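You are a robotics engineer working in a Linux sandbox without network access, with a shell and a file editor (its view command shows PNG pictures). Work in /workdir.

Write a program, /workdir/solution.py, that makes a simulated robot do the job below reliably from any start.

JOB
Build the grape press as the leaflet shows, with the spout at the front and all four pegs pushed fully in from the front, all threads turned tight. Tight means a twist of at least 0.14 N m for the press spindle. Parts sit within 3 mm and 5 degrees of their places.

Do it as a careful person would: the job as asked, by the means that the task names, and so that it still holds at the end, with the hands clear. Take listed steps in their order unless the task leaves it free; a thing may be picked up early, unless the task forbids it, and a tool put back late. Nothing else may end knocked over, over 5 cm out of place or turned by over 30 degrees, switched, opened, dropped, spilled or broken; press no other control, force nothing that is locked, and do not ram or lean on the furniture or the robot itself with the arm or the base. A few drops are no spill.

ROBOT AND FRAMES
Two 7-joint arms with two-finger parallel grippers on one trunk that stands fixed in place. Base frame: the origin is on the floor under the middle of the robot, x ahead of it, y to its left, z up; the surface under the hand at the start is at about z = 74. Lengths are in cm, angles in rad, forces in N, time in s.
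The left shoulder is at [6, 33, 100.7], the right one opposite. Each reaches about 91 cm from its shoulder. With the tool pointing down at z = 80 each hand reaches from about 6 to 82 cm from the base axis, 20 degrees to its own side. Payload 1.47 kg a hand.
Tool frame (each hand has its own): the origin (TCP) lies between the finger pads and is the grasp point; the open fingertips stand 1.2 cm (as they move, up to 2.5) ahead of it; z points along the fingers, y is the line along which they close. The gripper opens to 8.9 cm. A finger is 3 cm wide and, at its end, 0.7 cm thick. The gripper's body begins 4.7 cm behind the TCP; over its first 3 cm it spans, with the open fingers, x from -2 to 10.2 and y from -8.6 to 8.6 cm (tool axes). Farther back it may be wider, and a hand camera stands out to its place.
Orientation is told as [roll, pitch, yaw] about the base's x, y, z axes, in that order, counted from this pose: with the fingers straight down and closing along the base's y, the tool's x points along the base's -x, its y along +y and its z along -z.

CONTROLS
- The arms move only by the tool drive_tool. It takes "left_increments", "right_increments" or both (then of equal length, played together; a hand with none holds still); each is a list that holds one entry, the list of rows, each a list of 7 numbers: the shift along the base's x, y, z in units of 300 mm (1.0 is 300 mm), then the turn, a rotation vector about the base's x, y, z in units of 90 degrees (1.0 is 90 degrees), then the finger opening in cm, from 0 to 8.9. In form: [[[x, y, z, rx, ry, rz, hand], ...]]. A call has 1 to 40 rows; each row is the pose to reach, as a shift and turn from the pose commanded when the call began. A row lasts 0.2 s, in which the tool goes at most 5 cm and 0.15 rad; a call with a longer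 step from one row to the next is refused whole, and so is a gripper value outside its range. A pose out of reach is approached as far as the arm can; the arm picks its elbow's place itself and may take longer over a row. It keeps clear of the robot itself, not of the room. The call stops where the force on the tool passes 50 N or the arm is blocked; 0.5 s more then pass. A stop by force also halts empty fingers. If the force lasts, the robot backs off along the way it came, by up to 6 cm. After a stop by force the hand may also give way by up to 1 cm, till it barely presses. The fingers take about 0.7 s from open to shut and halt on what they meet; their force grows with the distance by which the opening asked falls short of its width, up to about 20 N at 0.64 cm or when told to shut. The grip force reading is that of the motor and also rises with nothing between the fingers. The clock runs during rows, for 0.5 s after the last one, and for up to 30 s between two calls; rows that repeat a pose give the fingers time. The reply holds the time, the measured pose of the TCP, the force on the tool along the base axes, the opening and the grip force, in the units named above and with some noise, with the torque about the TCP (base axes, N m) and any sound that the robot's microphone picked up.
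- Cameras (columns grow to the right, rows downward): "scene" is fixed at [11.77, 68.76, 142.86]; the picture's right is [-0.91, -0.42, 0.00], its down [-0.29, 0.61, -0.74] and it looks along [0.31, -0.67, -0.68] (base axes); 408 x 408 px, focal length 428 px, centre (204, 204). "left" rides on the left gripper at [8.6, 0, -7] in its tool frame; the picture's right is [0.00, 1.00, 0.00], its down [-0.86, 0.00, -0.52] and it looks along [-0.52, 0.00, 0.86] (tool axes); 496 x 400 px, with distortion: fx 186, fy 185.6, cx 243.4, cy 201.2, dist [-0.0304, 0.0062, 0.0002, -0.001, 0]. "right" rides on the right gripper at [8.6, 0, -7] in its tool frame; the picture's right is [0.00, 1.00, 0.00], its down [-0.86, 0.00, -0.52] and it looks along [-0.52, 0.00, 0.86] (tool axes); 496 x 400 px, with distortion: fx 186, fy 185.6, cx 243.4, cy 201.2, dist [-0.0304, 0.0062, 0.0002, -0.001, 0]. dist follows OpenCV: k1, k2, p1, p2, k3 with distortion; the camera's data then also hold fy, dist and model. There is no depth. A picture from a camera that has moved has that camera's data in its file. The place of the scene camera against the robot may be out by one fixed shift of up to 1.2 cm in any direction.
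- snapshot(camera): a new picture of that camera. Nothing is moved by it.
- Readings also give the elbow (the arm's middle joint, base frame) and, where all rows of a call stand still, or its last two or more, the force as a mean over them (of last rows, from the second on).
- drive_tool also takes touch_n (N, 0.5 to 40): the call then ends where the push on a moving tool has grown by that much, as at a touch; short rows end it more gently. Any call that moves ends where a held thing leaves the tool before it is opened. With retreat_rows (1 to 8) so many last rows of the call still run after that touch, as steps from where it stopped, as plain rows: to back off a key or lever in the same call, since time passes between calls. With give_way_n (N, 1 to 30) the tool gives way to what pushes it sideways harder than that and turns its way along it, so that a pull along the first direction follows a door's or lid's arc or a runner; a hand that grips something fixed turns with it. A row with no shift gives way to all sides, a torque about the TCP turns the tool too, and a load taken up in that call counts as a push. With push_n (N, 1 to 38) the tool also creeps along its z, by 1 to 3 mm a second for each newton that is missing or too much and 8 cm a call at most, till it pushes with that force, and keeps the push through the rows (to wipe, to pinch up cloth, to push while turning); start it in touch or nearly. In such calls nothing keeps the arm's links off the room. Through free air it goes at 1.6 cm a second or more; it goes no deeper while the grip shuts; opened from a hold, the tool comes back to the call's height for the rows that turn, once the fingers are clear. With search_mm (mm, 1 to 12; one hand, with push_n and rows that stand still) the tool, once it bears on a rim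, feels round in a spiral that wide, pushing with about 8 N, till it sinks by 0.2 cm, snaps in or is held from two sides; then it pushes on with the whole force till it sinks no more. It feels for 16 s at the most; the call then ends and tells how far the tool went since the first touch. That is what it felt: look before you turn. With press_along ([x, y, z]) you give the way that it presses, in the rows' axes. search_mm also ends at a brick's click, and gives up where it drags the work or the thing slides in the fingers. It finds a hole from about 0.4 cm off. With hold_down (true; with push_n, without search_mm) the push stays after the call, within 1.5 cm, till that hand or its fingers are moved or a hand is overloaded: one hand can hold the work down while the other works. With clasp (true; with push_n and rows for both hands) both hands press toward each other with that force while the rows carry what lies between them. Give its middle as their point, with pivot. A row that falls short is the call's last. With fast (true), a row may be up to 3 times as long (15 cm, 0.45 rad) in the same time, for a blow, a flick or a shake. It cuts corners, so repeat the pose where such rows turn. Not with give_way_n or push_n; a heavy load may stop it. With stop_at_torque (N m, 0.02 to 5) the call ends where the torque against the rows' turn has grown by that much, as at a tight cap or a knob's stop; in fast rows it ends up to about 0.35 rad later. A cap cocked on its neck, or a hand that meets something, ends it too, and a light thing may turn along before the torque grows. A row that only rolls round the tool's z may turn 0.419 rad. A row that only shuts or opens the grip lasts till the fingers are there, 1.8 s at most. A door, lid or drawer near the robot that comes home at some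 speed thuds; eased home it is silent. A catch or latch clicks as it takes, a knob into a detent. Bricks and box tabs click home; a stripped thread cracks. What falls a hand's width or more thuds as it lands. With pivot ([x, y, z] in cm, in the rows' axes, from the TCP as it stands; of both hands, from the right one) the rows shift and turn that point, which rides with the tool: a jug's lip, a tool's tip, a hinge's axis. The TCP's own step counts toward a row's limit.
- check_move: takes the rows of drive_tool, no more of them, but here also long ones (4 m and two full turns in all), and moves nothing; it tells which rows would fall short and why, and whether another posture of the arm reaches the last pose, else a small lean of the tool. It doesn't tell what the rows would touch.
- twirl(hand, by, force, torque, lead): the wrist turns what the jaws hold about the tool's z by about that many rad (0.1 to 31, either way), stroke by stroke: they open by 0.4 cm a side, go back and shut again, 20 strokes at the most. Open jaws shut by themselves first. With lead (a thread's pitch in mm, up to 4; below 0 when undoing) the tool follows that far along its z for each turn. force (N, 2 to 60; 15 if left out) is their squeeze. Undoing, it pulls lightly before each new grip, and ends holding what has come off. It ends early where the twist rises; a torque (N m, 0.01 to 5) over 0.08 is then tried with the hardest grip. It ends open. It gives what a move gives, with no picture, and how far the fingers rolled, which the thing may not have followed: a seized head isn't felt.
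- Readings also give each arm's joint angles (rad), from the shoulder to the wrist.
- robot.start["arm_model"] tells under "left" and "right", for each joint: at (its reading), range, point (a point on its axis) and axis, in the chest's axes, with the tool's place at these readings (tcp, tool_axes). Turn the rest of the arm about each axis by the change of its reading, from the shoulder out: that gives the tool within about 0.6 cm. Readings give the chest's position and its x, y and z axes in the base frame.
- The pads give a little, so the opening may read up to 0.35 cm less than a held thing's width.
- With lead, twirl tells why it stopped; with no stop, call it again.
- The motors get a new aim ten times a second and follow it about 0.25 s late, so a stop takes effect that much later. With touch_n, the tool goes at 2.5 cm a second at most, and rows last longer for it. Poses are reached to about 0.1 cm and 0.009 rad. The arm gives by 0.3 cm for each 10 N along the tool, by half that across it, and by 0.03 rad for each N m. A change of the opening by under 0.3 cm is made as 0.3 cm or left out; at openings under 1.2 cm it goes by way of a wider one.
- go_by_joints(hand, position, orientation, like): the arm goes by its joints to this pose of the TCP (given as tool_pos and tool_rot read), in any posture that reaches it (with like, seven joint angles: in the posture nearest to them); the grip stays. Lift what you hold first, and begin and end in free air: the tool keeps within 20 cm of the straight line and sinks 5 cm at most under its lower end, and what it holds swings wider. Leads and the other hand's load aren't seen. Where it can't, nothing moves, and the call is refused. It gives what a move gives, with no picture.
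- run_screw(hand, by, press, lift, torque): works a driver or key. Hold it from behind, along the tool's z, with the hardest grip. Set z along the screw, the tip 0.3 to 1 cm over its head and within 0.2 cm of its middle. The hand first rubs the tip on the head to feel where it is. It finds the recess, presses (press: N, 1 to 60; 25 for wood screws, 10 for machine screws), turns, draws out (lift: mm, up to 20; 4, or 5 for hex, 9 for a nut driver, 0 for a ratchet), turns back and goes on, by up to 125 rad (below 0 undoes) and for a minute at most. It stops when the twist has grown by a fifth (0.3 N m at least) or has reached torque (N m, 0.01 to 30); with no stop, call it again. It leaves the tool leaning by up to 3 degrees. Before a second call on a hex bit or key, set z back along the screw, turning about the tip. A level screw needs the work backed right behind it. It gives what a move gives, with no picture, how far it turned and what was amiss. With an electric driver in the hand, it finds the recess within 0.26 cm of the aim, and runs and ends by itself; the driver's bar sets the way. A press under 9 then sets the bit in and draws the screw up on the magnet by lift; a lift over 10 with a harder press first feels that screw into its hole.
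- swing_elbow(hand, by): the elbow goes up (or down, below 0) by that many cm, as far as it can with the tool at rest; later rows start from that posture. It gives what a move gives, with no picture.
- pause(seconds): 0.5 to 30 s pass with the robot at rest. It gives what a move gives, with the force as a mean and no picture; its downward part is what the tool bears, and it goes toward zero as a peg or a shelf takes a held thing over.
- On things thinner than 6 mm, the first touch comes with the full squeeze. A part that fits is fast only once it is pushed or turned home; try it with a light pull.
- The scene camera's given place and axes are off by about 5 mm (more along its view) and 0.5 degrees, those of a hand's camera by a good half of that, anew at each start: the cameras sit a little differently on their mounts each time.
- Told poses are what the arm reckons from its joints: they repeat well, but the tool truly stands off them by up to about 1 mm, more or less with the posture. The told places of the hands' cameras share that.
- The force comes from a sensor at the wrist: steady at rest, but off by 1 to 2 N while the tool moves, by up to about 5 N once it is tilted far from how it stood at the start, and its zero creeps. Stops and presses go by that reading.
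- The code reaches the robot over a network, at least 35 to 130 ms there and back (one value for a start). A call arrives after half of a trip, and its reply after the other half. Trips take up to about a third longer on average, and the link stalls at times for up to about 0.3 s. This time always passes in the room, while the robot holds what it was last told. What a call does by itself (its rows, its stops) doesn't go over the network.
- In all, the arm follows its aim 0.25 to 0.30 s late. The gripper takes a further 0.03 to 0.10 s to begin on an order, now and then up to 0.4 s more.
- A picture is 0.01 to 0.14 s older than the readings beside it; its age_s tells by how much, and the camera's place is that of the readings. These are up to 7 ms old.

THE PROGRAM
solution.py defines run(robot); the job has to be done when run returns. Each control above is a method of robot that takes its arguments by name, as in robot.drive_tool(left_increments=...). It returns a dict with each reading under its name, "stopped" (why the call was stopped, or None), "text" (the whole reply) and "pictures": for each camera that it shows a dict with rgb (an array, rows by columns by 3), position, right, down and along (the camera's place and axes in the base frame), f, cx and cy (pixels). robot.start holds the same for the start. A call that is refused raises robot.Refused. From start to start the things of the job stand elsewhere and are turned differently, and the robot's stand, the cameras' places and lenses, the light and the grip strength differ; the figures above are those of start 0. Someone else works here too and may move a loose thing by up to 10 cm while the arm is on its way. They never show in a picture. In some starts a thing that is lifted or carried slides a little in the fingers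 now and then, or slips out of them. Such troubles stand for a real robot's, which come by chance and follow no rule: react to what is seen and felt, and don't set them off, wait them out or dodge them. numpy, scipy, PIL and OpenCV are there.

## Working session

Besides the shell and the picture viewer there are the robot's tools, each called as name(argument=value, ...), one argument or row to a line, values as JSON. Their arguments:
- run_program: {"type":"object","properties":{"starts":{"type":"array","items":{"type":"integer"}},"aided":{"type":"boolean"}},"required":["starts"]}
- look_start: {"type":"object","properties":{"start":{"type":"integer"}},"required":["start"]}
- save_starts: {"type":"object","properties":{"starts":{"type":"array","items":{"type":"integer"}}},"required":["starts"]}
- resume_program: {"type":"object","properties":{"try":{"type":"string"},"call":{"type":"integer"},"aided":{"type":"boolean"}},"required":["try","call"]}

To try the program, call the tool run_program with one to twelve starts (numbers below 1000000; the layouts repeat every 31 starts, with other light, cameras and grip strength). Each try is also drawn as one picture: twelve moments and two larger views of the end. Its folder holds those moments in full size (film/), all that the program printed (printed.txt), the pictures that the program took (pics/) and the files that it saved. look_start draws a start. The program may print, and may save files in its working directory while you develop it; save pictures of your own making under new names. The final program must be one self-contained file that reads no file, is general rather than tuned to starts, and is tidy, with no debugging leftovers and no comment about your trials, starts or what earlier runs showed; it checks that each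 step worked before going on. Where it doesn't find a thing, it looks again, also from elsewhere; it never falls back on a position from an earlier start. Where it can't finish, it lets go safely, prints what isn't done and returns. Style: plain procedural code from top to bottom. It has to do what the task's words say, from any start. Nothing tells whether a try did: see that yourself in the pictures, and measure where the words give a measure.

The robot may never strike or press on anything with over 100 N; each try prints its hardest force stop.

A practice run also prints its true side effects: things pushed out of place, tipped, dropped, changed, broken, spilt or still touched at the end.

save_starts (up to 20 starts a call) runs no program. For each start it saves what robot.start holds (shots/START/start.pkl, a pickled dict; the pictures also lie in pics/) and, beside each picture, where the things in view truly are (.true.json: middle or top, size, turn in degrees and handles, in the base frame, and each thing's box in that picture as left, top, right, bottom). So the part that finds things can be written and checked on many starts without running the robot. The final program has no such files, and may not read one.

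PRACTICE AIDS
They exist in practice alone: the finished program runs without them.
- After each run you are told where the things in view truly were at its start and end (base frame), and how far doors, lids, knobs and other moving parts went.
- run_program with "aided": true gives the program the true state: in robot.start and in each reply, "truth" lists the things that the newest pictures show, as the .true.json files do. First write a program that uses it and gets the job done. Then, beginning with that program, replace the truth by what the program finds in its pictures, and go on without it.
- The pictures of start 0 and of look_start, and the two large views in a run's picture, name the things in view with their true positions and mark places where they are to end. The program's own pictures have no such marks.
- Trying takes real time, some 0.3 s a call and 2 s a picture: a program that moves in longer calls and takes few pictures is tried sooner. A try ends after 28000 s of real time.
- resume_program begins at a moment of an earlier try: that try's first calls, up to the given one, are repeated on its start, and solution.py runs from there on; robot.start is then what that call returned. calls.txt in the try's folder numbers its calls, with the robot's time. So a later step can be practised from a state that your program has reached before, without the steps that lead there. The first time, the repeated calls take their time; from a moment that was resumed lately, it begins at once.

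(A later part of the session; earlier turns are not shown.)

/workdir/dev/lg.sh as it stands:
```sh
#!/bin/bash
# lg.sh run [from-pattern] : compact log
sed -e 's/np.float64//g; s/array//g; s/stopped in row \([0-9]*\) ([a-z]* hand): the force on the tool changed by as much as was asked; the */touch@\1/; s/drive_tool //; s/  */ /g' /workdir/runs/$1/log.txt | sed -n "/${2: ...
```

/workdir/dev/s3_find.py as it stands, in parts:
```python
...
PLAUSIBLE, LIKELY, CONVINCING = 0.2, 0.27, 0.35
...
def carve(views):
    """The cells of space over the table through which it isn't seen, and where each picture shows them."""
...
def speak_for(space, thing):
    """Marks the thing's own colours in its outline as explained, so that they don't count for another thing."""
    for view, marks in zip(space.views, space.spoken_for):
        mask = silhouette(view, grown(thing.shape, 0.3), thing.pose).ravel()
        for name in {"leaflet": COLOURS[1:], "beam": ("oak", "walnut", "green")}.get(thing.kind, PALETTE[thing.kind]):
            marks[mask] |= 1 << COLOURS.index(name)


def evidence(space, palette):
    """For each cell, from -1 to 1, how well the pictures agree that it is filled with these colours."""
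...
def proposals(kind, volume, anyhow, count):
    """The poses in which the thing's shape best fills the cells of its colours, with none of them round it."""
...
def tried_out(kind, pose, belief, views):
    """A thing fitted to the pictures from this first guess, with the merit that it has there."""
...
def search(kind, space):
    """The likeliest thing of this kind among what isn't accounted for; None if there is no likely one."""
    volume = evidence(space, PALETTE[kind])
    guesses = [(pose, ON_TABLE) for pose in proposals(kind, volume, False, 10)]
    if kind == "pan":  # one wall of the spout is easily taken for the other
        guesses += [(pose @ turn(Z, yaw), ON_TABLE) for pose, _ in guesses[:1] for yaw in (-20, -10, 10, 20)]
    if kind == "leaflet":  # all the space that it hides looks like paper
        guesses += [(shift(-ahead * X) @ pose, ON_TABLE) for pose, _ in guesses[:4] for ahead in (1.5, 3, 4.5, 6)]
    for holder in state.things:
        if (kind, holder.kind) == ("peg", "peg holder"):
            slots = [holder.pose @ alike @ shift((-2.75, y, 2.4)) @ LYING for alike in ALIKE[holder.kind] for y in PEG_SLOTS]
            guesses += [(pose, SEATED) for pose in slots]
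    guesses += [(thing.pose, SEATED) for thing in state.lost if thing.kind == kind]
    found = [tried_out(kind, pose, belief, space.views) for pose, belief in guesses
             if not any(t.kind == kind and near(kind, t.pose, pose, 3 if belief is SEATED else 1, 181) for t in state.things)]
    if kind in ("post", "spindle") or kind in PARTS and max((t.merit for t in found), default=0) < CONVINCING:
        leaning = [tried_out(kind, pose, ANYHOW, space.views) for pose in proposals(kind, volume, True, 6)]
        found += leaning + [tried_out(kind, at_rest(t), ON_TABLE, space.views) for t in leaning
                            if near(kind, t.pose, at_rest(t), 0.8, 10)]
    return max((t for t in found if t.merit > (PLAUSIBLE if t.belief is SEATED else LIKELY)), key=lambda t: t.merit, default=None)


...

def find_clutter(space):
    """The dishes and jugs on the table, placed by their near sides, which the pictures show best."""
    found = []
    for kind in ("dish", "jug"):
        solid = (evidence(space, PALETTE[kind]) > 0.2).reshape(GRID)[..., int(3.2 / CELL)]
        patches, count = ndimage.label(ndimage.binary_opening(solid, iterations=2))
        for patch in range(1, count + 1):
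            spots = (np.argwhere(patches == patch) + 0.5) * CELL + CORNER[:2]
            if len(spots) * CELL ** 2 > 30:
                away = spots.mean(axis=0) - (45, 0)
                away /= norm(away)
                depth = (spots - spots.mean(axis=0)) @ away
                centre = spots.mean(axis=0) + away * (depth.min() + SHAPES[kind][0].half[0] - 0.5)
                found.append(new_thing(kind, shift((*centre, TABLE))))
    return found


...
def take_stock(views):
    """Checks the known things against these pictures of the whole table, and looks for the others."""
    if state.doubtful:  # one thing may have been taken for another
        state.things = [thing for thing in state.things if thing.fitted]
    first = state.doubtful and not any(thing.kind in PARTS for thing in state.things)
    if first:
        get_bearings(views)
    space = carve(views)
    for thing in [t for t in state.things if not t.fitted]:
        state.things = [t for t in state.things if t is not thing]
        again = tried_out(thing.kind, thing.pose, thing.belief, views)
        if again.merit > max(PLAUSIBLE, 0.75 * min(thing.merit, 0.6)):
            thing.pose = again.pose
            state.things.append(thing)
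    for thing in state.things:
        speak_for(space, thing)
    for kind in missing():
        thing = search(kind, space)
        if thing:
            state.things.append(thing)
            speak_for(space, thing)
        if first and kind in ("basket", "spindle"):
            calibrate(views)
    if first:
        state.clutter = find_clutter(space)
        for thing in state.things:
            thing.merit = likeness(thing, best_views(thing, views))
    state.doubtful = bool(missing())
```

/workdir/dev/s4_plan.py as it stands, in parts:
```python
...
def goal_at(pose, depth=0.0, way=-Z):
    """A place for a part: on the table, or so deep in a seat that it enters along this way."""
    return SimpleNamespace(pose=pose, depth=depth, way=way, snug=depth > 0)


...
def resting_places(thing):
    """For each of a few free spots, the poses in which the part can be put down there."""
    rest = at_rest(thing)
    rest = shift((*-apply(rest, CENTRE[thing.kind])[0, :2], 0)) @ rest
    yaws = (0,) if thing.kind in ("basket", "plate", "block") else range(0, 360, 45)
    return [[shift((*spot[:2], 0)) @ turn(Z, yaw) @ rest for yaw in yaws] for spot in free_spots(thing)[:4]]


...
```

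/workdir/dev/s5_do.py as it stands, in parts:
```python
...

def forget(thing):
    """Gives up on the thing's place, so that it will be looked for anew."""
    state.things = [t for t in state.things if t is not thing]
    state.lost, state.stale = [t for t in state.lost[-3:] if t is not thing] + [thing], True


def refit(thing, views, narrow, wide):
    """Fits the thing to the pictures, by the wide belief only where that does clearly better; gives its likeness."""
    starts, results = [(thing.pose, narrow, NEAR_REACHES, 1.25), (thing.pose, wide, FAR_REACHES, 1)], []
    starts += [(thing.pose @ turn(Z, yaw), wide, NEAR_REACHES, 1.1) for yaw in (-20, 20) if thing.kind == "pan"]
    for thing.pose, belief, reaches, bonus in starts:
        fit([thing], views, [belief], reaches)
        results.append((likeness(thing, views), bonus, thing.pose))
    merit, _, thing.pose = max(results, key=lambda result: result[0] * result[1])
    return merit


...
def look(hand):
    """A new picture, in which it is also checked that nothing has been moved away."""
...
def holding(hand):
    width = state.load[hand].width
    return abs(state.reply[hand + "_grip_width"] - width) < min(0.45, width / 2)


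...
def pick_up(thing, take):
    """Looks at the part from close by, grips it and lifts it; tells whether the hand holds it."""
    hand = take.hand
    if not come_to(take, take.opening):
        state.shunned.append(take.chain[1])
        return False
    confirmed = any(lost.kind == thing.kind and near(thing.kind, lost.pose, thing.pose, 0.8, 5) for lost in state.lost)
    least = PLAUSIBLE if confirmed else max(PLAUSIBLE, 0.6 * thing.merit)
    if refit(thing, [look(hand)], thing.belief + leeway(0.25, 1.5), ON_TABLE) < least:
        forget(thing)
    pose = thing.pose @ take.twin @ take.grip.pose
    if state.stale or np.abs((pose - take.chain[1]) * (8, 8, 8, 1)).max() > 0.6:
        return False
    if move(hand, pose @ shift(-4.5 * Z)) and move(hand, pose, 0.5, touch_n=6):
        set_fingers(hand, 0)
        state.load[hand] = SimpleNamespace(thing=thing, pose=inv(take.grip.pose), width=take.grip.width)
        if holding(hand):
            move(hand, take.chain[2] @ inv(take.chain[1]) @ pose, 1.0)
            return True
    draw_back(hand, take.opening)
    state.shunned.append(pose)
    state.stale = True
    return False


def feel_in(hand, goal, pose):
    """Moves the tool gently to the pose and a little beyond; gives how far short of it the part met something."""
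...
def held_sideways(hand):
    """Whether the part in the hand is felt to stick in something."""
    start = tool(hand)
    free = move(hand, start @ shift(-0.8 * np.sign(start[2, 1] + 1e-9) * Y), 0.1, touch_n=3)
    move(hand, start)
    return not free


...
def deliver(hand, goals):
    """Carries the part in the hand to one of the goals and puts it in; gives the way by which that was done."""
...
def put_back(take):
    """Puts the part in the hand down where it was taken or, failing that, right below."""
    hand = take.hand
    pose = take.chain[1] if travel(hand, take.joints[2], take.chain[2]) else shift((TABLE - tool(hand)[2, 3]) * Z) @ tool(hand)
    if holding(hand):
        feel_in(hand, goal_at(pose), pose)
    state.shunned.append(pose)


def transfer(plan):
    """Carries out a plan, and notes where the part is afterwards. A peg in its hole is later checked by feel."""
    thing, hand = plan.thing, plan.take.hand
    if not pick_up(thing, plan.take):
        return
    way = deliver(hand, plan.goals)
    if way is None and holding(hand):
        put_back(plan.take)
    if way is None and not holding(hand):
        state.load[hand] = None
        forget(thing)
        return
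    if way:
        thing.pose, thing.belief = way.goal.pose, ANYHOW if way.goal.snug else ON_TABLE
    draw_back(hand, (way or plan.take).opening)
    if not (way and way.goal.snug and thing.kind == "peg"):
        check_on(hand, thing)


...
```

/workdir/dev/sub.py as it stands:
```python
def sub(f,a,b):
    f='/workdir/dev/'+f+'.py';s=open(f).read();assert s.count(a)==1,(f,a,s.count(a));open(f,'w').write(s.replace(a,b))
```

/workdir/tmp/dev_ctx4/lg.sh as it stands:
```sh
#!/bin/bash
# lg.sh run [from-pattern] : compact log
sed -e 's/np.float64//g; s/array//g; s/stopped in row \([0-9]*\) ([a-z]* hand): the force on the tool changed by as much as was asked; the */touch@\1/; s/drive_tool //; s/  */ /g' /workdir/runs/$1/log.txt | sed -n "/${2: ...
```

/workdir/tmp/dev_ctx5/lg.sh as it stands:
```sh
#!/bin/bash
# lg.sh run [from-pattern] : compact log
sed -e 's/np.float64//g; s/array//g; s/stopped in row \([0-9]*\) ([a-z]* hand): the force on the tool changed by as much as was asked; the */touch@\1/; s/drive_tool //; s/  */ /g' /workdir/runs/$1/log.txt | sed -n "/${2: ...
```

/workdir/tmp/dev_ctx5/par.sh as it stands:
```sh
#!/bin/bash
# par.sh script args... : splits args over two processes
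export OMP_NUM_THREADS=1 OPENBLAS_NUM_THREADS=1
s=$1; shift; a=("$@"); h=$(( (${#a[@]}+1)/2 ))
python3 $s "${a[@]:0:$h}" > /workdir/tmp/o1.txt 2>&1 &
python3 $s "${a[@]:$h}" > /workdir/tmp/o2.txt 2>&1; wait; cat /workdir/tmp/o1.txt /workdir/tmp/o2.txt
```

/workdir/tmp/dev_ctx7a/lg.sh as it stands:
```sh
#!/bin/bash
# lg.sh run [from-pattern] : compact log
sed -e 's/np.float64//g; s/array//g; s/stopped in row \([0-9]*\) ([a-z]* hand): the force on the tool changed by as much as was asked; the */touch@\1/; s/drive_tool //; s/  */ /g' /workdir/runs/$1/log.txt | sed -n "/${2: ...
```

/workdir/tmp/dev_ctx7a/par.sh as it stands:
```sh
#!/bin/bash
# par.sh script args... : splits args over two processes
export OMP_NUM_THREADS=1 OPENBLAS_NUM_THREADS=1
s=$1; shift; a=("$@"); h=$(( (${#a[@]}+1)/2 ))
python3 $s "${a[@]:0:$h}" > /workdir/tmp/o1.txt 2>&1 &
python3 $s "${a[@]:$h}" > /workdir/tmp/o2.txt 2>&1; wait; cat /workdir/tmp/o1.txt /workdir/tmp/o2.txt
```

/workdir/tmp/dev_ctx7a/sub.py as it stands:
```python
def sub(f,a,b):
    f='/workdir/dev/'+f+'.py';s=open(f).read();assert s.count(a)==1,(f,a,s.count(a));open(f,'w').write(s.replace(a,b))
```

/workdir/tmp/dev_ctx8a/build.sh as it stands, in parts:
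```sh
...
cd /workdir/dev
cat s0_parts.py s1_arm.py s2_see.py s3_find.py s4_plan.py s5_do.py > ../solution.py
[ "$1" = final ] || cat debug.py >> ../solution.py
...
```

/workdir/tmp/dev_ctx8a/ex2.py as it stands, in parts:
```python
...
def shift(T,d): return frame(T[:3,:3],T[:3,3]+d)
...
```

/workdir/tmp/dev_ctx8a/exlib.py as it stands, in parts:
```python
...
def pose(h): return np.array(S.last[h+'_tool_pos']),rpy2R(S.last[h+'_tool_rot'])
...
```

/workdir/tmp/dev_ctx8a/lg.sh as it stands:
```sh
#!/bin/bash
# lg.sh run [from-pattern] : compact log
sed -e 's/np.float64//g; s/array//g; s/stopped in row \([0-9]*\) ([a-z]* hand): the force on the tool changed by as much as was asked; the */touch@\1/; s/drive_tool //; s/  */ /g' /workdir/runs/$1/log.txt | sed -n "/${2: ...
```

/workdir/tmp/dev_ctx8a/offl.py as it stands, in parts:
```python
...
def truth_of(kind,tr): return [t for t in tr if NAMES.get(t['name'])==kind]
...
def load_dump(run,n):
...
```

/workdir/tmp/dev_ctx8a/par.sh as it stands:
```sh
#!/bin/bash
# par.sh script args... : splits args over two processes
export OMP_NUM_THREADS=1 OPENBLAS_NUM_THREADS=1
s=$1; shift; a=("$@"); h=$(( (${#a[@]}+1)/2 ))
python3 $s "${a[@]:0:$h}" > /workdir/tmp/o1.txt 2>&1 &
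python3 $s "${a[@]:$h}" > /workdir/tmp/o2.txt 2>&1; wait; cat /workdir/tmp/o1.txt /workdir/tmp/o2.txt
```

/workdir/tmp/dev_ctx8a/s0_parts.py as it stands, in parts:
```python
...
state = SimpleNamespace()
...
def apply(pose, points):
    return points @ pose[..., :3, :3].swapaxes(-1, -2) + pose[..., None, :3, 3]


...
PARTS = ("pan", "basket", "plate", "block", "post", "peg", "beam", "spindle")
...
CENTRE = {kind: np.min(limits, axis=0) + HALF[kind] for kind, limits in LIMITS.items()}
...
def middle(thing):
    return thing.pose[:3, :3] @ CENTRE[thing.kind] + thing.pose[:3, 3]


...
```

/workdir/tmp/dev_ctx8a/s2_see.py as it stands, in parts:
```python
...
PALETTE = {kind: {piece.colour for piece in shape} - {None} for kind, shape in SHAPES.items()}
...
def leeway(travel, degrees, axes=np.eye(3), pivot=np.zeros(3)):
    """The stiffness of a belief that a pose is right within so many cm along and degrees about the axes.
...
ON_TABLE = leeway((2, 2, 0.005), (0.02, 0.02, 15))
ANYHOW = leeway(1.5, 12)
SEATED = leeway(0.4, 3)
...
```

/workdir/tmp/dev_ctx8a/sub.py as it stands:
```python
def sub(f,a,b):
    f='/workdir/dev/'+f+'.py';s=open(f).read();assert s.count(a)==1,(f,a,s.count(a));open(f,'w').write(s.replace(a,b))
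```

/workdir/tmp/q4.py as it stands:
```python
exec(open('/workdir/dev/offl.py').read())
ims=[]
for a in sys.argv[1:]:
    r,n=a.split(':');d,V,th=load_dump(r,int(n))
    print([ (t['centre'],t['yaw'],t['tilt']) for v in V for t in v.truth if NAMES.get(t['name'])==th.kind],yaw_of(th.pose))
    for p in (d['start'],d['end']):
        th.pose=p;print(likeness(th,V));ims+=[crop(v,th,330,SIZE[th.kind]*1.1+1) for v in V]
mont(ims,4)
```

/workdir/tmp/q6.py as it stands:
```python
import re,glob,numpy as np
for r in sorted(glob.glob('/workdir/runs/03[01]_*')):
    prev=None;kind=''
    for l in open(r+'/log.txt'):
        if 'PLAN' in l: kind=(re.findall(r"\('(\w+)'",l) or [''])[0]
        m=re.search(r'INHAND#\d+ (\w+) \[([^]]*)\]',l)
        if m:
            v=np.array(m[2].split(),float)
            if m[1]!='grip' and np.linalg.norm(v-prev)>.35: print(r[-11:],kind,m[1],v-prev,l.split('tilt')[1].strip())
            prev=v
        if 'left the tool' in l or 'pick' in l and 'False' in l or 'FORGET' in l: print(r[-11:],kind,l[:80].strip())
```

```bash
cd /workdir/dev; sed -i 's/03\[01\]_/032_/' ../tmp/q6.py; python3 ../tmp/q6.py; grep -h " side " ../runs/032*/log.txt | sed 's/.*side//' | head -40;  ./lg.sh 032_start24 'PLAN beam' 200 | head -70
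```

```text
032_start24 block 320 c215   pick block False w 5.81
032_start24 post 530 c358   FORGET post [53. 39. 76.]
032_start24 post 530 c358   pick post False w 5.23
032_start24 post hover [-0.51  0.03  0.25] 2/0
032_start24 beam hover [-0.24 -0.06  0.59] 0/0
032_start24 peg 1047 c695   pick peg False w 3.39
032_start24 peg 1186 c793   pick peg False w 3.39
032_start24 peg 1316 c882   pick peg False w 3.39
032_start24 peg 1342 c896   pick peg False w 3.39
032_start24 peg 1352 c903   pick peg False w 3.39
032_start24 peg 1376 c917   pick peg False w 3.39
032_start24 peg 1402 c931   pick peg False w 3.39
032_start24 peg 1424 c945   pick peg False w 3.39
032_start24 peg 1448 c959   pick peg False w 3.39
032_start24 peg 1459 c966   pick peg False w 3.39
032_start24 peg 1483 c980   pick peg False w 3.39
032_start24 peg 1508 c994   pick peg False w 3.39
032_start25 block 273 c184   pick block False w 5.8
032_start25 peg 803 c523   pick peg False w 3.4
032_start25 spindle 864 c563   FORGET spindle [65. -7. 75.]
032_start25 spindle 864 c563   pick spindle False w 3.6
032_start29 plate 250 c163    ~ drive_tool {} stopped in row 4 (right hand): the held thing left
032_start29 plate lift [-0.1  -1.14  4.04] 0/0
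032_start29 plate 251 c164   FORGET plate [ 50. -56.  76.]
 True [-0.09 -0.12  0.11] [-0.2, 0.8, 0.2] [0.1, -0.4, 0.6]
 True [ 0.03 -0.13 -0.15] [-0.5, 1.5, -0.3] [-0.3, 0.3, -2.0]
 True [ 0.07  0.25 -0.06] [0.4, -1.0, -0.1] [-0.2, 0.2, -0.3]
 True [-0.09  0.1  -0.08] [0.4, -0.6, 0.4] [0.1, 0.2, 0.9]
 True [ 0.14  0.07 -0.01] [0.0, -0.7, 0.0] [-0.1, 0.3, 0.1]
 False [-0.03 -0.55 -0.31] [0.2, 1.1, 1.5] [-0.3, -1.0, -2.5]
 True [-0.1   0.01 -0.1 ] [0.4, 1.4, 0.0] [0.3, 0.8, -1.2]
 True [0.   0.19 0.  ] [0.1, -1.0, -0.4] [0.0, 0.4, -0.3]
 True [-0.02  0.   -0.01] [0.7, 0.0, -0.8] [0.8, 0.0, -0.8]
 True [ 0.1  -0.07 -0.04] [0.7, 0.2, 0.6] [0.7, -0.5, 1.2]
 True [0.14 0.3  0.03] [0.3, -1.2, 0.6] [0.4, -0.2, 0.1]
 True [ 0.02  0.12 -0.09] [0.4, -1.2, 0.2] [0.2, 0.5, -0.4]
 True [-0.08  0.02 -0.1 ] [-0.3, -0.1, -0.7] [-0.7, -0.6, -1.1]
 True [ 0.   -0.03  0.  ] [-0.4, 0.4, 0.0] [-0.3, 0.5, -0.2]
 True [ 0.03  0.38 -0.04] [-0.4, -0.9, -0.5] [-0.5, 0.3, -0.9]
 True [ 0.01  0.31 -0.07] [-0.6, -0.8, -0.9] [-0.3, 0.1, -1.6]
 True [ 0.02  0.02 -0.07] [-0.5, -0.6, 0.1] [-0.7, -0.4, -0.5]
 True [ 0.05 -0.09 -0.04] [0.0, -0.1, 0.4] [-1.2, -1.7, 1.3]
 True [ 0.08  0.04 -0.02] [-0.3, -1.5, 0.0] [0.4, -1.2, -0.4]
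 True [0.03 0.24 0.  ] [0.0, -1.3, 0.1] [-0.2, -0.1, -0.3]
 True [-0.2  -0.13  0.13] [0.0, 1.5, -0.4] [0.0, 0.3, -0.4]
 True [-0.01  0.    0.  ] [0.0, 0.6, -0.2] [0.0, 0.4, -0.4]
 True [-0.02  0.24 -0.09] [0.1, -0.8, 0.3] [-0.1, 0.1, -0.5]
 True [0.05 0.12 0.01] [0.1, -0.4, -0.2] [0.2, 0.6, -0.6]
 True [0. 0. 0.] [-0.3, -1.1, 0.0] [-0.1, -0.6, -0.4]
 True [0. 0. 0.] [-0.6, 0.2, -0.3] [-0.2, 0.2, -0.4]
 True [0.01 0.35 0.03] [0.2, -1.3, 0.5] [0.2, 0.0, -0.5]
 True [ 0.1   0.26 -0.05] [-0.5, -1.3, -0.1] [-0.2, -0.1, -1.5]
 True [-0.04 -0.02 -0.1 ] [0.3, -0.2, 0.3] [0.4, -0.1, 0.2]
 True [ 0.04 -0.11  0.02] [-0.4, 0.3, 1.8] [-0.4, 0.4, 0.6]
 False [-0.03  0.63  0.15] [0.1, -2.0, 1.1] [-0.1, 1.9, 1.3]
 True [ 0.02 -0.3   0.08] [-0.4, 2.1, 2.2] [0.6, 0.9, 2.6]
 True [-0.04  0.02  0.  ] [-0.5, 0.0, 2.6] [-1.2, 1.0, 3.0]
 910 c606 PLAN beam 1s ('beam', ([48., 22., 76.]), 'right', (0.3), 'tilt0 dir66 cam[0. 1. 0.]', 'tilt0 dir-108 cam[ 0. 1. -0.]', '')
 933 c621 fit#55 beam m0.72 moved [0.11 0.03 0. ] [-0. 0. -0.1] err[ 0.1 -0.05 -0. ] t0
 938 c625 INHAND#56 grip [ 0.06 -0.02 0.07] tilt 0/0
 939 c626 pick beam True w 4.8
 939 c627 INHAND#57 lift [ 0.13 -0.01 0. ] tilt 0/0
 946 c632 INHAND#58 hover [-0.11 -0.07 0.59] tilt 0/0
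 955 c635 feel 0.51 [0.4, 0.3, -2.7]
 955 c635 insert True off [-0.01 0.04 0.51] F [0.4, 0.3, -2.7] w 4.8
 963 c642 fit#59 beam m0.57 moved [ 0.07 -0.17 -0.03] [-0.1 0.2 -0.1] err[-0. -0.07 -0.04] t0
 963 c642 sits True [0.19 0.22] 0.19
 963 c642 PLAN peg 4s ('peg', ([31., 28., 77.]), 'right', (1.6), 'tilt1 dir-2 cam[ 1. -0. 0.]', 'tilt15 dir-91 cam[ 1. -0. -0.]', '')
 975 c649 fit#60 peg m0.59 moved [ 0.31 -0.14 0.07] [-0. 0.1 0.6] err[ 0.15 -0.15 0.12] t90
 980 c653 INHAND#61 grip [-0.2 -0.12 0.15] tilt 90/89
 982 c654 pick peg True w 1.76
 982 c655 INHAND#62 lift [-0.14 -0.18 0.19] tilt 90/89
 984 c657 INHAND#63 hover [-0.16 -0.11 0.22] tilt 89/90
 987 c659 feel 2.69 [-0.8, 0.3, -0.1]
 992 c662 feel 2.70 [-1.0, -0.1, -0.1]
 998 c665 feel -0.03 [-0.3, 0.0, -0.3]
1000 c667 side True [0. 0.19 0. ] [0.1, -1.0, -0.4] [0.0, 0.4, -0.3]
1000 c667 insert True off [-0. 0.11 0.2 ] F [0.0, 0.4, -0.3] w 1.76
1003 c669 sits True [0. 0.] 11.31
1028 c683 fit#64 beam m0.60 moved [-0.07 0.01 0.11] [-0.2 -0.6 -0.3] err[-0.07 -0.26 0.08] t0
1028 c683 home True ['|', (0.57, -5.0), (0.59, -5.6)]
1028 c683 PLAN peg 1s ('peg', ([31., 19., 77.]), 'right', (2.6), 'tilt16 dir-1 cam[ 1. -0. 0.3]', 'tilt22 dir-44 cam[1. 0.1 0.3]', '')
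1038 c689 fit#65 peg m0.37 moved [-0.11 0.13 -0.03] [-0. -0.1 0.7] err[ 1.71 -0.27 0.41] t117
1044 c693 INHAND#66 grip [-1.75 -0.14 -0.05] tilt 116/89
1047 c695 pick peg False w 3.39
1159 c779 STOCK#67 20 7s missing [] post holder[59. 21.]0.82 peg holder[32. 21.]0.76 leaflet[79. 0.]0.61 spindle[ 60. -60.]0.42 peg[31. 19.]0.27
1159 c779 PLAN peg 2s ('peg', ([31., 19., 77.]), 'right', (1.9), 'tilt0 dir-173 cam[ 1. -0. -0.]', 'tilt0 dir-38 cam[ 1. -0. 0.]', '')
1177 c787 fit#68 peg m0.35 moved [ 0.08 -0.22 0.14] [ 0. 0.3 -0.2] err[ 1.98 -0.19 0.4 ] t116
1182 c791 INHAND#69 grip [-1.78 -0.22 0.69] tilt 116/90
1186 c793 pick peg False w 3.39
1289 c871 STOCK#70 19 7s missing [] post holder[59. 21.]0.82 peg holder[32. 22.]0.76 leaflet[79. 0.]0.61 spindle[ 60. -60.]0.42 peg[31. 19.]0.27
1289 c871 PLAN peg 2s ('peg', ([31., 19., 77.]), 'left', (1.7), 'tilt30 dir90 cam[-1. 0. 0.]', 'tilt0 dir-38 cam[-1. 0. -0.]', '')
1316 c882 fit#71 peg m0.36 moved [-0.87 0.29 0. ] [-0. -0. 11.] err[1.06 0.17 0.21] t116
1316 c882 pick peg False w 3.39
1316 c882 PLAN peg 3s ('peg', ([30., 20., 77.]), 'right', (1.2), 'tilt0 dir-169 cam[ 1. 0.2 -0. ]', 'tilt0 dir-38 cam[ 1. -0. 0.]', '')
1342 c896 fit#72 peg m0.41 moved [ 0.96 -0.47 0. ] [ 0. -0. -10.1] err[ 2.02 -0.3 0.21] t116
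1342 c896 pick peg False w 3.39
1342 c896 PLAN peg 2s ('peg', ([31., 19., 77.]), 'right', (1.9), 'tilt0 dir-179 cam[-1. -0. 0.]', 'tilt30 dir-90 cam[-1. 0. -0.]', '')
1352 c903 fit#73 peg m0.39 moved [-1.01 0.15 -0. ] [ 0. 0. -1.1] err[ 1.01 -0.15 0.21] t116
1352 c903 pick peg False w 3.39
1352 c903 PLAN peg 3s ('peg', ([30., 19., 77.]), 'left', (0.8), 'tilt30 dir90 cam[-1. 0. 0.]', 'tilt0 dir-38 cam[-1. 0. -0.]', '')
1376 c917 fit#74 peg m0.34 moved [0.06 0.34 0. ] [-0. -0. 11.3] err[1.07 0.18 0.21] t116
1376 c917 pick peg False w 3.39
1376 c917 PLAN peg 3s ('peg', ([30., 20., 77.]), 'right', (1.2), 'tilt0 dir-169 cam[ 1. 0.2 -0. ]', 'tilt0 dir-38 cam[ 1. -0. 0.]', '')
1402 c931 fit#75 peg m0.41 moved [ 0.94 -0.47 0. ] [ 0. 0. -11.2] err[ 2.01 -0.28 0.21] t116
1402 c931 pick peg False w 3.39
1402 c931 PLAN peg 2s ('peg', ([31., 19., 77.]), 'left', (1.9), 'tilt30 dir90 cam[-1. 0. 0.]', 'tilt0 dir-38 cam[-1. 0. -0.]', '')
1424 c945 fit#76 peg m0.37 moved [-0.93 0.47 0. ] [-0. -0. 11.4] err[1.09 0.19 0.21] t116
1424 c945 pick peg False w 3.39
1424 c945 PLAN peg 3s ('peg', ([30., 20., 77.]), 'right', (1.2), 'tilt0 dir-168 cam[ 1. 0.2 -0. ]', 'tilt0 dir-38 cam[ 1. -0. 0.]', '')
1448 c959 fit#77 peg m0.41 moved [ 0.95 -0.48 0. ] [ 0. 0. -10.5] err[ 2.04 -0.29 0.21] t116
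1448 c959 pick peg False w 3.39
1448 c959 PLAN peg 2s ('peg', ([31., 19., 77.]), 'right', (2.0), 'tilt0 dir-179 cam[-1. 0. 0.]', 'tilt30 dir-90 cam[-1. 0. -0.]', '')
1459 c966 fit#78 peg m0.40 moved [-0.99 0.14 -0. ] [ 0. 0. -1.1] err[ 1.04 -0.15 0.21] t116
1459 c966 pick peg False w 3.39
1459 c966 PLAN peg 3s ('peg', ([30., 19., 77.]), 'left', (0.8), 'tilt30 dir89 cam[-1. 0. 0.]', 'tilt0 dir-38 cam[-1. 0. -0.]', '')
1483 c980 fit#79 peg m0.35 moved [-0.01 0.36 0. ] [-0. -0. 11.5] err[1.03 0.21 0.21] t116
1483 c980 pick peg False w 3.39
1483 c980 PLAN peg 3s ('peg', ([30., 20., 77.]), 'right', (1.2), 'tilt0 dir-168 cam[ 1. 0.2 -0. ]', 'tilt0 dir-38 cam[ 1. -0. 0.]', '')
1508 c994 fit#80 peg m0.36 moved [ 0.26 -0.43 0. ] [ -0. -0. -12.5] err[ 1.29 -0.21 0.21] t116
1508 c994 pick peg False w 3.39
1520 c1000 END real 2023
```

```bash
cd /workdir/dev; ./lg.sh 032_start24 . 200 | grep -B9 -A14 "side False"; echo; ./lg.sh 032_start30 . 200 | grep -B7 -A12 "side False"; python3 ../tmp/q4.py 032_start24:65 032_start24:68 032_start24:71 032_start24:73 >/dev/null
```

```text
 730 c497 sits True [0. 0.] 11.46
 747 c504 home True ['|', (0.13, -3.8), (0.18, -28.5)]
 747 c504 PLAN peg 4s ('peg', ([30., 19., 77.]), 'right', (2.2), 'tilt15 dir87 cam[ 1. -0. 0.]', 'tilt45 dir90 cam[ 1. -0. -0.]', '')
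 765 c515 fit#46 peg m0.56 moved [ 0.2 -0.19 -0.02] [-0. -0.2 0.5] err[ 0.14 -0.19 0.14] t90
 770 c519 INHAND#47 grip [-0.09 -0.15 0.22] tilt 90/89
 771 c520 pick peg True w 1.76
 771 c521 INHAND#48 lift [-0.11 -0.13 0.28] tilt 90/89
 786 c531 INHAND#49 hover [-0.03 -0.14 0.35] tilt 90/90
 792 c533 feel 0.19 [-0.1, 0.6, -0.4]
 795 c535 side False [-0.03 -0.55 -0.31] [0.2, 1.1, 1.5] [-0.3, -1.0, -2.5]
 797 c536 insert False off [-3.78 0.07 0.07] F [-0.2, 0.8, -0.1] w 1.76
 798 c537 PUT BACK
 818 c547 feel -inf [-1.5, 0.1, 3.3]
 830 c556 fit#50 peg m0.27 moved [ 0.29 -0.1 0.2 ] [ 0. 0.1 -0.3] err[ 1.82 -0.4 0.44] t117
 830 c556 PLAN peg 3s ('peg', ([30., 24., 77.]), 'right', (2.4), 'tilt2 dir-2 cam[ 1. -0. 0.]', 'tilt60 dir90 cam[ 1. -0. -0.]', '')
 842 c563 fit#51 peg m0.51 moved [ 0.26 -0.15 -0.04] [-0. -0.2 0.6] err[-0.07 -0.15 0.06] t90
 848 c567 INHAND#52 grip [ 0.02 -0.14 -0.02] tilt 90/88
 849 c568 pick peg True w 1.76
 849 c569 INHAND#53 lift [ 0.03 -0.14 0.1 ] tilt 89/88
 864 c579 INHAND#54 hover [ 0.08 -0.08 0.3 ] tilt 89/90
 868 c581 feel 3.25 [-0.8, 0.7, -0.1]
 872 c584 feel 3.25 [-0.3, 0.3, -0.1]
 878 c587 feel -0.01 [-0.3, 0.4, -0.4]
 880 c589 side True [-0.1 0.01 -0.1 ] [0.4, 1.4, 0.0] [0.3, 0.8, -1.2]

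 737 c470 INHAND#56 grip [-0.14 -0.08 0.13] tilt 90/90
 739 c471 pick peg True w 1.76
 739 c472 INHAND#57 lift [-0.07 -0.03 0.05] tilt 90/89
 741 c474 INHAND#58 hover [-0.18 0.08 0.27] tilt 89/90
 745 c476 feel 2.73 [-0.6, 0.7, 0.3]
 749 c479 feel 2.74 [-0.6, 0.6, 0.1]
 756 c482 feel -0.04 [0.1, 1.1, 0.4]
 760 c484 side False [-0.03 0.63 0.15] [0.1, -2.0, 1.1] [-0.1, 1.9, 1.3]
 762 c485 insert False off [-3.81 0.08 0.27] F [0.0, 0.8, 0.3] w 1.76
 763 c486 PUT BACK
 770 c488 feel 0.11 [0.1, 0.6, 0.9]
 780 c495 fit#59 peg m0.44 moved [-0.25 -0.2 -0.23] [-0.1 0.4 0.3] err[-0.06 -0.12 -0.08] t90
 780 c495 PLAN peg 4s ('peg', ([28., 31., 76.]), 'right', (2.2), 'tilt30 dir105 cam[1. 0.3 0. ]', 'tilt15 dir90 cam[ 1. -0. -0.]', '')
 788 c499 fit#60 peg m0.55 moved [0.04 0.02 0.05] [-0. -0. 0.5] err[-0.02 -0.1 -0.02] t90
 793 c503 INHAND#61 grip [ 0.1 -0.05 -0.03] tilt 91/90
 795 c504 pick peg True w 1.8
 795 c505 INHAND#62 lift [ 0.15 -0.05 -0.06] tilt 91/90
 798 c507 INHAND#63 hover [ 0.12 -0.03 -0.06] tilt 91/90
 805 c509 feel -0.02 [-0.7, 1.8, 0.6]
 808 c511 side True [ 0.02 -0.3 0.08] [-0.4, 2.1, 2.2] [0.6, 0.9, 2.6]
```

View /workdir/tmp/a.png

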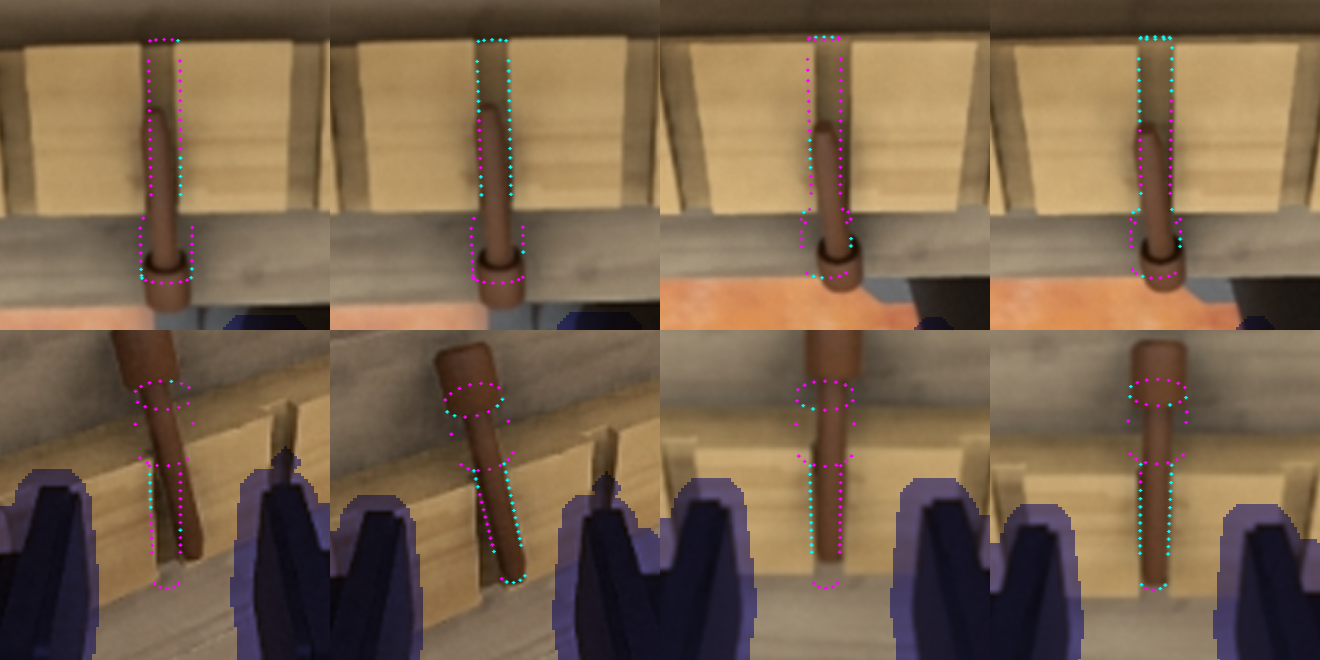

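```bash
cd /workdir/dev; cat > ../tmp/q7.py <<'E'
exec(open('/workdir/dev/offl.py').read())
for a in sys.argv[1:]:
    r,n,kind=a.split(':');d,V,_=load_dump(r,int(n));tr=list({(x['name'],tuple(x['centre'])):x for v in V for x in v.truth or []}.values())
    state.things=[t for t in state.things if t.kind!=kind or t.fitted]
    print([(t['centre'],t['yaw'],t['tilt']) for t in truth_of(kind,tr)])
    sp=carve(V)
    for t in state.things: speak_for(sp,t)
    vol=evidence(sp,PALETTE[kind])
    for p in proposals(kind,vol,True,12):
        t=tried_out(kind,p,ANYHOW,V);print(apply(p,CENTRE[kind])[0],p[:3,2],'->',middle(t),t.pose[:3,2],round(t.merit,2))
    t=search(kind,sp);print('search',t and (middle(t),t.pose[:3,2],t.merit))
E
./par.sh ../tmp/q7.py 032_start24:67:peg 032_start24:70:peg
```

```text
[([49.5, 3.5, 94.1], -90.0, 90), ([28.9, 19.2, 76.4], -92.0, 116), ([49.4, -17.5, 78.1], -90.0, 90), ([49.4, 3.5, 78.1], -90.0, 90)]
[28.75 19.25 76.25] [0.87 0.   0.5 ] -> [28.86 19.18 76.29] [0.9  0.05 0.43] 0.42
[28.75 19.25 76.25] [-0.86 -0.09 -0.5 ] -> [28.38 19.21 76.31] [-0.89 -0.08 -0.46] 0.27
[29.75 19.25 77.25] [0.87 0.   0.5 ] -> [28.81 19.2  76.32] [0.89 0.06 0.46] 0.44
[27.75 18.75 75.75] [-0.9  -0.26 -0.34] -> [28.56 19.13 76.12] [-0.92 -0.09 -0.37] 0.28
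[28.75 19.75 76.25] [0.87 0.35 0.34] -> [28.88 19.2  76.24] [0.91 0.08 0.4 ] 0.41
[29.25 19.25 76.25] [0.98 0.   0.17] -> [29.01 19.03 75.68] [0.96 0.03 0.27] 0.3
[27.25 19.25 75.75] [-0.94  0.09 -0.34] -> [28.4 19.4 76.2] [-0.9  -0.06 -0.43] 0.28
[27.75 19.25 75.75] [0.87 0.35 0.34] -> [28.81 19.2  76.3 ] [0.9  0.08 0.44] 0.42
[26.75 17.75 77.25] [ 0.25 -0.43  0.87] -> [27.22 17.79 77.56] [ 0.35 -0.37  0.86] 0.16
[28.75 19.25 76.75] [-0.98 -0.09 -0.17] -> [28.73 19.22 76.18] [-0.95 -0.05 -0.31] 0.29
[ 71.25 -74.75  78.25] [-0.38  0.66  0.64] -> [ 71.38 -74.67  78.25] [-0.37  0.67  0.64] 0.11
[28.75 19.75 76.75] [0.68 0.34 0.64] -> [28.19 20.08 76.87] [0.69 0.37 0.62] 0.3
search (array([28.81, 19.2 , 76.32]), array([0.89, 0.06, 0.46]), np.float64(0.44001883968320304))
[([49.5, 3.5, 94.1], -90.0, 90), ([29.1, 19.4, 76.4], -108.0, 116), ([49.4, -17.5, 78.1], -90.0, 90), ([49.4, 3.5, 78.1], -90.0, 90)]
[28.75 19.25 76.25] [0.87 0.   0.5 ] -> [29.15 19.32 76.28] [ 0.91 -0.02  0.41] 0.41
[28.75 19.25 76.25] [-0.86 -0.09 -0.5 ] -> [28.61 19.29 76.19] [-0.91  0.06 -0.41] 0.27
[27.75 19.75 75.75] [-0.86  0.09 -0.5 ] -> [28.48 19.49 76.27] [-0.88  0.03 -0.47] 0.24
[29.75 19.25 77.25] [0.77 0.   0.64] -> [29.03 19.35 76.28] [ 0.89 -0.03  0.45] 0.42
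[29.25 19.25 76.25] [0.98 0.   0.17] -> [29.19 19.33 76.27] [ 0.92 -0.01  0.4 ] 0.41
[28.25 19.25 76.25] [-0.98 -0.09 -0.17] -> [28.79 19.38 76.08] [-0.94  0.04 -0.34] 0.28
[28.25 19.75 75.25] [0.97 0.18 0.17] -> [29.17 19.84 75.77] [0.95 0.11 0.28] 0.3
[29.25 20.25 75.75] [0.92 0.35 0.17] -> [29.15 19.86 75.61] [0.95 0.13 0.28] 0.31
[26.75 18.75 75.25] [-0.9  -0.26 -0.34] -> [26.32 18.47 75.11] [-0.87 -0.47 -0.16] 0.19
[29.25 19.25 76.75] [-0.83  0.26 -0.5 ] -> [28.76 19.2  76.44] [-0.89  0.13 -0.44] 0.25
[28.25 18.75 75.25] [ 0.97 -0.18  0.17] -> [28.87 18.88 75.51] [ 0.93 -0.17  0.32] 0.28
[28.25 19.75 76.25] [-0.95  0.26 -0.17] -> [28.94 19.32 76.05] [-0.95  0.01 -0.31] 0.31
search (array([29.03, 19.35, 76.28]), array([ 0.89, -0.03,  0.45]), np.float64(0.41651746720407185))
```

```bash
cd /workdir/dev; for r in 24 25; do ./lg.sh 032_start$r . 230 | grep -v INHAND | grep -B3 -A4 -E "pick (block|post|spindle) False|803 c523" | cut -c1-330; echo ======; done; grep -h -E "TRAVEL|HOP|REFUSED|BOXED|sits False" ../runs/032*/log.txt | grep -v "found no way" | cut -c1-140 | head -40
```

```text
 299 c201 sits True [0.06 0.74] 0.03
 299 c201 PLAN block 1s ('block', ([ 45., -54., 75.]), 'right', (0.5), 'tilt0 dir-78 cam[-0.5 -0.8 0. ]', 'tilt0 dir-108 cam[ 0.5 -0.9 0. ]', '')
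 312 c209 fit#22 block m0.55 moved [-0.03 0.16 0. ] [ 0. -0. 0.] err[-0.19 0.02 -0.03] t0
 320 c215 pick block False w 5.81
 421 c293 STOCK#24 19 9s missing [] beam[48. 22.]0.65 post holder[59. 21.]0.82 peg holder[31. 21.]0.76 leaflet[79. 0.]0.61 post[53. 40.]0.62 post[66. 18.]0.43 spindle[ 60. -60.]0.42 peg[30. 15.]0.51 peg[30. 19.]0.48 peg[30. 24.]0.
 421 c293 PLAN block 1s ('block', ([ 39., -54., 75.]), 'right', (0.5), 'tilt0 dir-110 cam[-0.6 -0.8 0. ]', 'tilt0 dir-108 cam[ 0.5 -0.9 0. ]', '')
 445 c302 fit#25 block m0.53 moved [0.04 0.15 0. ] [ 0. -0. 0.] err[-0.26 0.04 -0.03] t0
 452 c307 pick block True w 4.25
--
 520 c351 PLAN post 1s ('post', ([53., 40., 76.]), 'left', (2.1), 'tilt30 dir175 cam[ 0.9 -0.1 -0.5]', 'tilt60 dir-0 cam[ 0.5 -0. 0.9]', '')
 530 c358 fit#35 post m0.33 moved [-0.18 -0.08 -0. ] [-0. -0. -0.1] err[-0.18 -0.11 -0. ] t90
 530 c358 FORGET post [53. 39. 76.]
 530 c358 pick post False w 5.23
 627 c437 STOCK#36 20 11s missing [] beam[48. 22.]0.65 post holder[59. 21.]0.82 peg holder[31. 21.]0.76 leaflet[79. 0.]0.61 spindle[ 60. -60.]0.42 peg[30. 14.]0.51 peg[30. 19.]0.48 peg[30. 24.]0.48 peg[31. 28.]0.45 post[53. 40.]0.
 627 c437 PLAN post 1s ('post', ([53., 40., 76.]), 'left', (2.1), 'tilt30 dir175 cam[ 0.9 -0.1 -0.5]', 'tilt60 dir-0 cam[ 0.5 -0. 0.9]', '')
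 653 c446 fit#37 post m0.33 moved [-0.15 -0.01 -0. ] [-0. -0. -0.1] err[-0.19 -0.1 -0. ] t90
 659 c451 pick post True w 3.59
======
 256 c172 sits True [0.08 0.32] 0.11
 256 c172 PLAN block 1s ('block', ([ 57., -24., 75.]), 'right', (0.4), 'tilt0 dir-5 cam[ 0.3 -1. 0. ]', 'tilt0 dir-66 cam[ 0.5 -0.9 0. ]', '')
 264 c178 fit#17 block m0.43 moved [-0.11 -0. -0. ] [0. 0. 0.] err[-0.06 -0. -0.03] t0
 273 c184 pick block False w 5.8
 375 c262 STOCK#19 19 9s missing [] beam[47. 30.]0.67 post holder[60. 22.]0.74 peg holder[31. 21.]0.79 leaflet[81. -2.]0.64 post[65. 8.]0.62 post[61. 23.]0.60 spindle[65. -6.]0.60 peg[29. 14.]0.50 peg[30. 23.]0.50 peg[31. 28.]0.47
 375 c262 PLAN block 1s ('block', ([ 47., -28., 75.]), 'right', (0.4), 'tilt0 dir-82 cam[ 0.1 -1. 0. ]', 'tilt0 dir-66 cam[ 0.5 -0.9 0. ]', '')
 399 c271 fit#20 block m0.43 moved [-0.13 0.01 -0. ] [ 0. 0. -0.] err[-0.09 0.01 -0.03] t0
 406 c276 pick block True w 4.24
--
 794 c518 fit#52 beam m0.55 moved [-0.08 -0.03 0.27] [ 0.2 -1.2 -0.3] err[-0.07 -0.11 0.1 ] t0
 794 c518 home True ['|', (0.53, -4.9), (0.66, -33.8), (0.53, -6.1)]
 794 c518 PLAN peg 1s ('peg', ([29., 14., 77.]), 'right', (1.8), 'tilt15 dir-94 cam[ 1. -0.1 0. ]', 'tilt15 dir-90 cam[ 1. -0. -0.]', '')
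 803 c523 fit#53 peg m0.54 moved [ 0.1 -0.67 0. ] [0. 0. 0.9] err[ 0.14 -0.2 0.09] t90
 803 c523 pick peg False w 3.4
 803 c523 PLAN peg 1s ('peg', ([29., 14., 77.]), 'right', (2.2), 'tilt30 dir-95 cam[ 1. -0.1 0. ]', 'tilt15 dir-90 cam[ 1. -0. -0.]', '')
 807 c526 fit#54 peg m0.50 moved [-0.02 0.09 0.1 ] [ 0.1 0.4 -0. ] err[ 0.12 -0.11 0.19] t90
 813 c531 pick peg True w 1.8
 826 c539 feel 0.02 [0.0, 0.8, -0.2]
 828 c541 side True [ 0.02 0.12 -0.09] [0.4, -1.2, 0.2] [0.2, 0.5, -0.4]
--
 854 c556 PLAN spindle 1s ('spindle', ([65., -6., 75.]), 'right', (3.9), 'tilt12 dir-100 cam[-0.6 0.8 -0.1]', 'tilt75 dir128 cam[-0.2 0.2 1. ]', '')
 864 c563 fit#59 spindle m0.33 moved [-0. -0.2 0. ] [ 0. -0. -0.4] err[ 0.23 -0.04 -0.07] t84
 864 c563 FORGET spindle [65. -7. 75.]
 864 c563 pick spindle False w 3.6
 971 c645 STOCK#60 20 11s missing [] post holder[60. 22.]0.74 peg holder[31. 20.]0.79 leaflet[81. -2.]0.64 spindle[65. -7.]0.46
 971 c645 PLAN spindle 1s ('spindle', ([65., -7., 75.]), 'right', (3.9), 'tilt13 dir-106 cam[-0.6 0.8 -0.1]', 'tilt75 dir136 cam[-0.2 0.2 1. ]', '')
 991 c651 fit#61 spindle m0.39 moved [ 0.06 0.07 -0.16] [-0.1 -0.6 -0.6] err[ 0.04 0.05 -0.11] t84
 997 c656 pick spindle True w 2.08
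======
 118 c90 BOXED ['spindle']
```

```bash
cd /workdir/dev; cat > ../tmp/ed.py <<'E'
exec(open('/workdir/dev/sub.py').read())
sub('s5_do','start @ shift(-0.8 * np.sign(start[2, 1] + 1e-9) * Y), 0.1, touch_n=3)','start @ shift(np.copysign(1.6, -start[2, 1]) * Y), 0.1, touch_n=3)')
sub('s3_find','''        if again.merit > max(PLAUSIBLE, 0.75 * min(thing.merit, 0.6)):
            thing.pose = again.pose
            state.things.append(thing)
''','''        if again.merit > max(CONVINCING, 0.75 * min(thing.merit, 0.6)):
            thing.pose = again.pose
            state.things.append(thing)
        else:
            forget(thing)
''')
sub('s3_find','''    guesses += [(thing.pose, SEATED) for thing in state.lost if thing.kind == kind]
''','''    former = [(thing.pose, SEATED) for thing in state.lost if thing.kind == kind]
''')
sub('s3_find','''for pose, belief in guesses
             if not any''','''for pose, belief in guesses + former
             if not any''')
sub('s3_find','''    if kind in ("post", "spindle") or kind in PARTS and max((t.merit for t in found), default=0) < CONVINCING:''',
'''    if kind in PARTS and (kind in ("post", "spindle") or former or all(t.merit < CONVINCING for t in found)):''')
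s=open('s5_do.py').read()
a=s.index('def forget(');b=s.index('def refit(')
f=s[a:b];open('s5_do.py','w').write(s[:a]+s[b:])
sub('s3_find','def find_clutter(',f+'def find_clutter(')
sub('s5_do','''    if refit(thing, [look(hand)], thing.belief + leeway(0.25, 1.5), ON_TABLE) < least:
        forget(thing)
    pose = thing.pose @ take.twin @ take.grip.pose
    if state.stale or np.abs((pose - take.chain[1]) * (8, 8, 8, 1)).max() > 0.6:
        return False
''','''    merit = refit(thing, [look(hand)], thing.belief + leeway(0.25, 1.5), ON_TABLE)
    pose = thing.pose @ take.twin @ take.grip.pose
    elsewhere = np.abs((pose - take.chain[1]) * (8, 8, 8, 1)).max() > 0.6
    if merit < (max(least, 0.45) if elsewhere else least):
        forget(thing)
    if state.stale or elsewhere:
        return False
''')
sub('s5_do','''    state.shunned.append(pose)
    state.stale = True
    return False
''','''    state.shunned.append(pose)
    forget(thing)
    return False
''')
sub('s5_do','''    way = deliver(hand, plan.goals)
    if way is None and holding(hand):
        put_back(plan.take)
''','''    way = deliver(hand, plan.goals)
    if way is None:
        state.shunned.append(plan.take.chain[1])
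        way = next(filter(None, (deliver(hand, list(map(goal_at, poses))) for poses in resting_places(thing))), None)
    if way is None and holding(hand):
        put_back(plan.take)
''')
sub('s5_do','''        feel_in(hand, goal_at(pose), pose)
    state.shunned.append(pose)
''','''        feel_in(hand, goal_at(pose), pose)
''')
E
python3 ../tmp/ed.py; sed -n '/^def deliver/,/^# ---.*pegs and/p' s5_do.py
```

```text
def deliver(hand, goals):
    """Carries the part in the hand to one of the goals and puts it in; gives the way by which that was done."""
    load = state.load[hand]
    grip = SimpleNamespace(pose=inv(load.pose), openings=(load.width + GAP, load.width + TIGHT_GAP), cost=0)
    ways = ways_to_place(load.thing.kind, [SimpleNamespace(hand=hand, grip=grip)], goals, obstacles(load.thing))
    way = next((way for way in sorted(ways, key=effort)[:6] if holding(hand) and travel(hand, way.joints[0], way.chain[0])), None)
    if way is None or not holding(hand):
        return None
    if insert(hand, way.goal, way.chain[1]):
        return way
    move(hand, way.chain[0], 1.0)
    state.shunned.append(way.chain[1])
    return None


def put_back(take):
    """Puts the part in the hand down where it was taken or, failing that, right below."""
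    hand = take.hand
    pose = take.chain[1] if travel(hand, take.joints[2], take.chain[2]) else shift((TABLE - tool(hand)[2, 3]) * Z) @ tool(hand)
    if holding(hand):
        feel_in(hand, goal_at(pose), pose)


def transfer(plan):
    """Carries out a plan, and notes where the part is afterwards. A peg in its hole is later checked by feel."""
    thing, hand = plan.thing, plan.take.hand
    if not pick_up(thing, plan.take):
        return
    way = deliver(hand, plan.goals)
    if way is None:
        state.shunned.append(plan.take.chain[1])
        way = next(filter(None, (deliver(hand, list(map(goal_at, poses))) for poses in resting_places(thing))), None)
    if way is None and holding(hand):
        put_back(plan.take)
    if way is None and not holding(hand):
        state.load[hand] = None
        forget(thing)
        return
    if way:
        thing.pose, thing.belief = way.goal.pose, ANYHOW if way.goal.snug else ON_TABLE
    draw_back(hand, (way or plan.take).opening)
    if not (way and way.goal.snug and thing.kind == "peg"):
        check_on(hand, thing)


# ---------------------------------------------------------------- pegs and spindle
```

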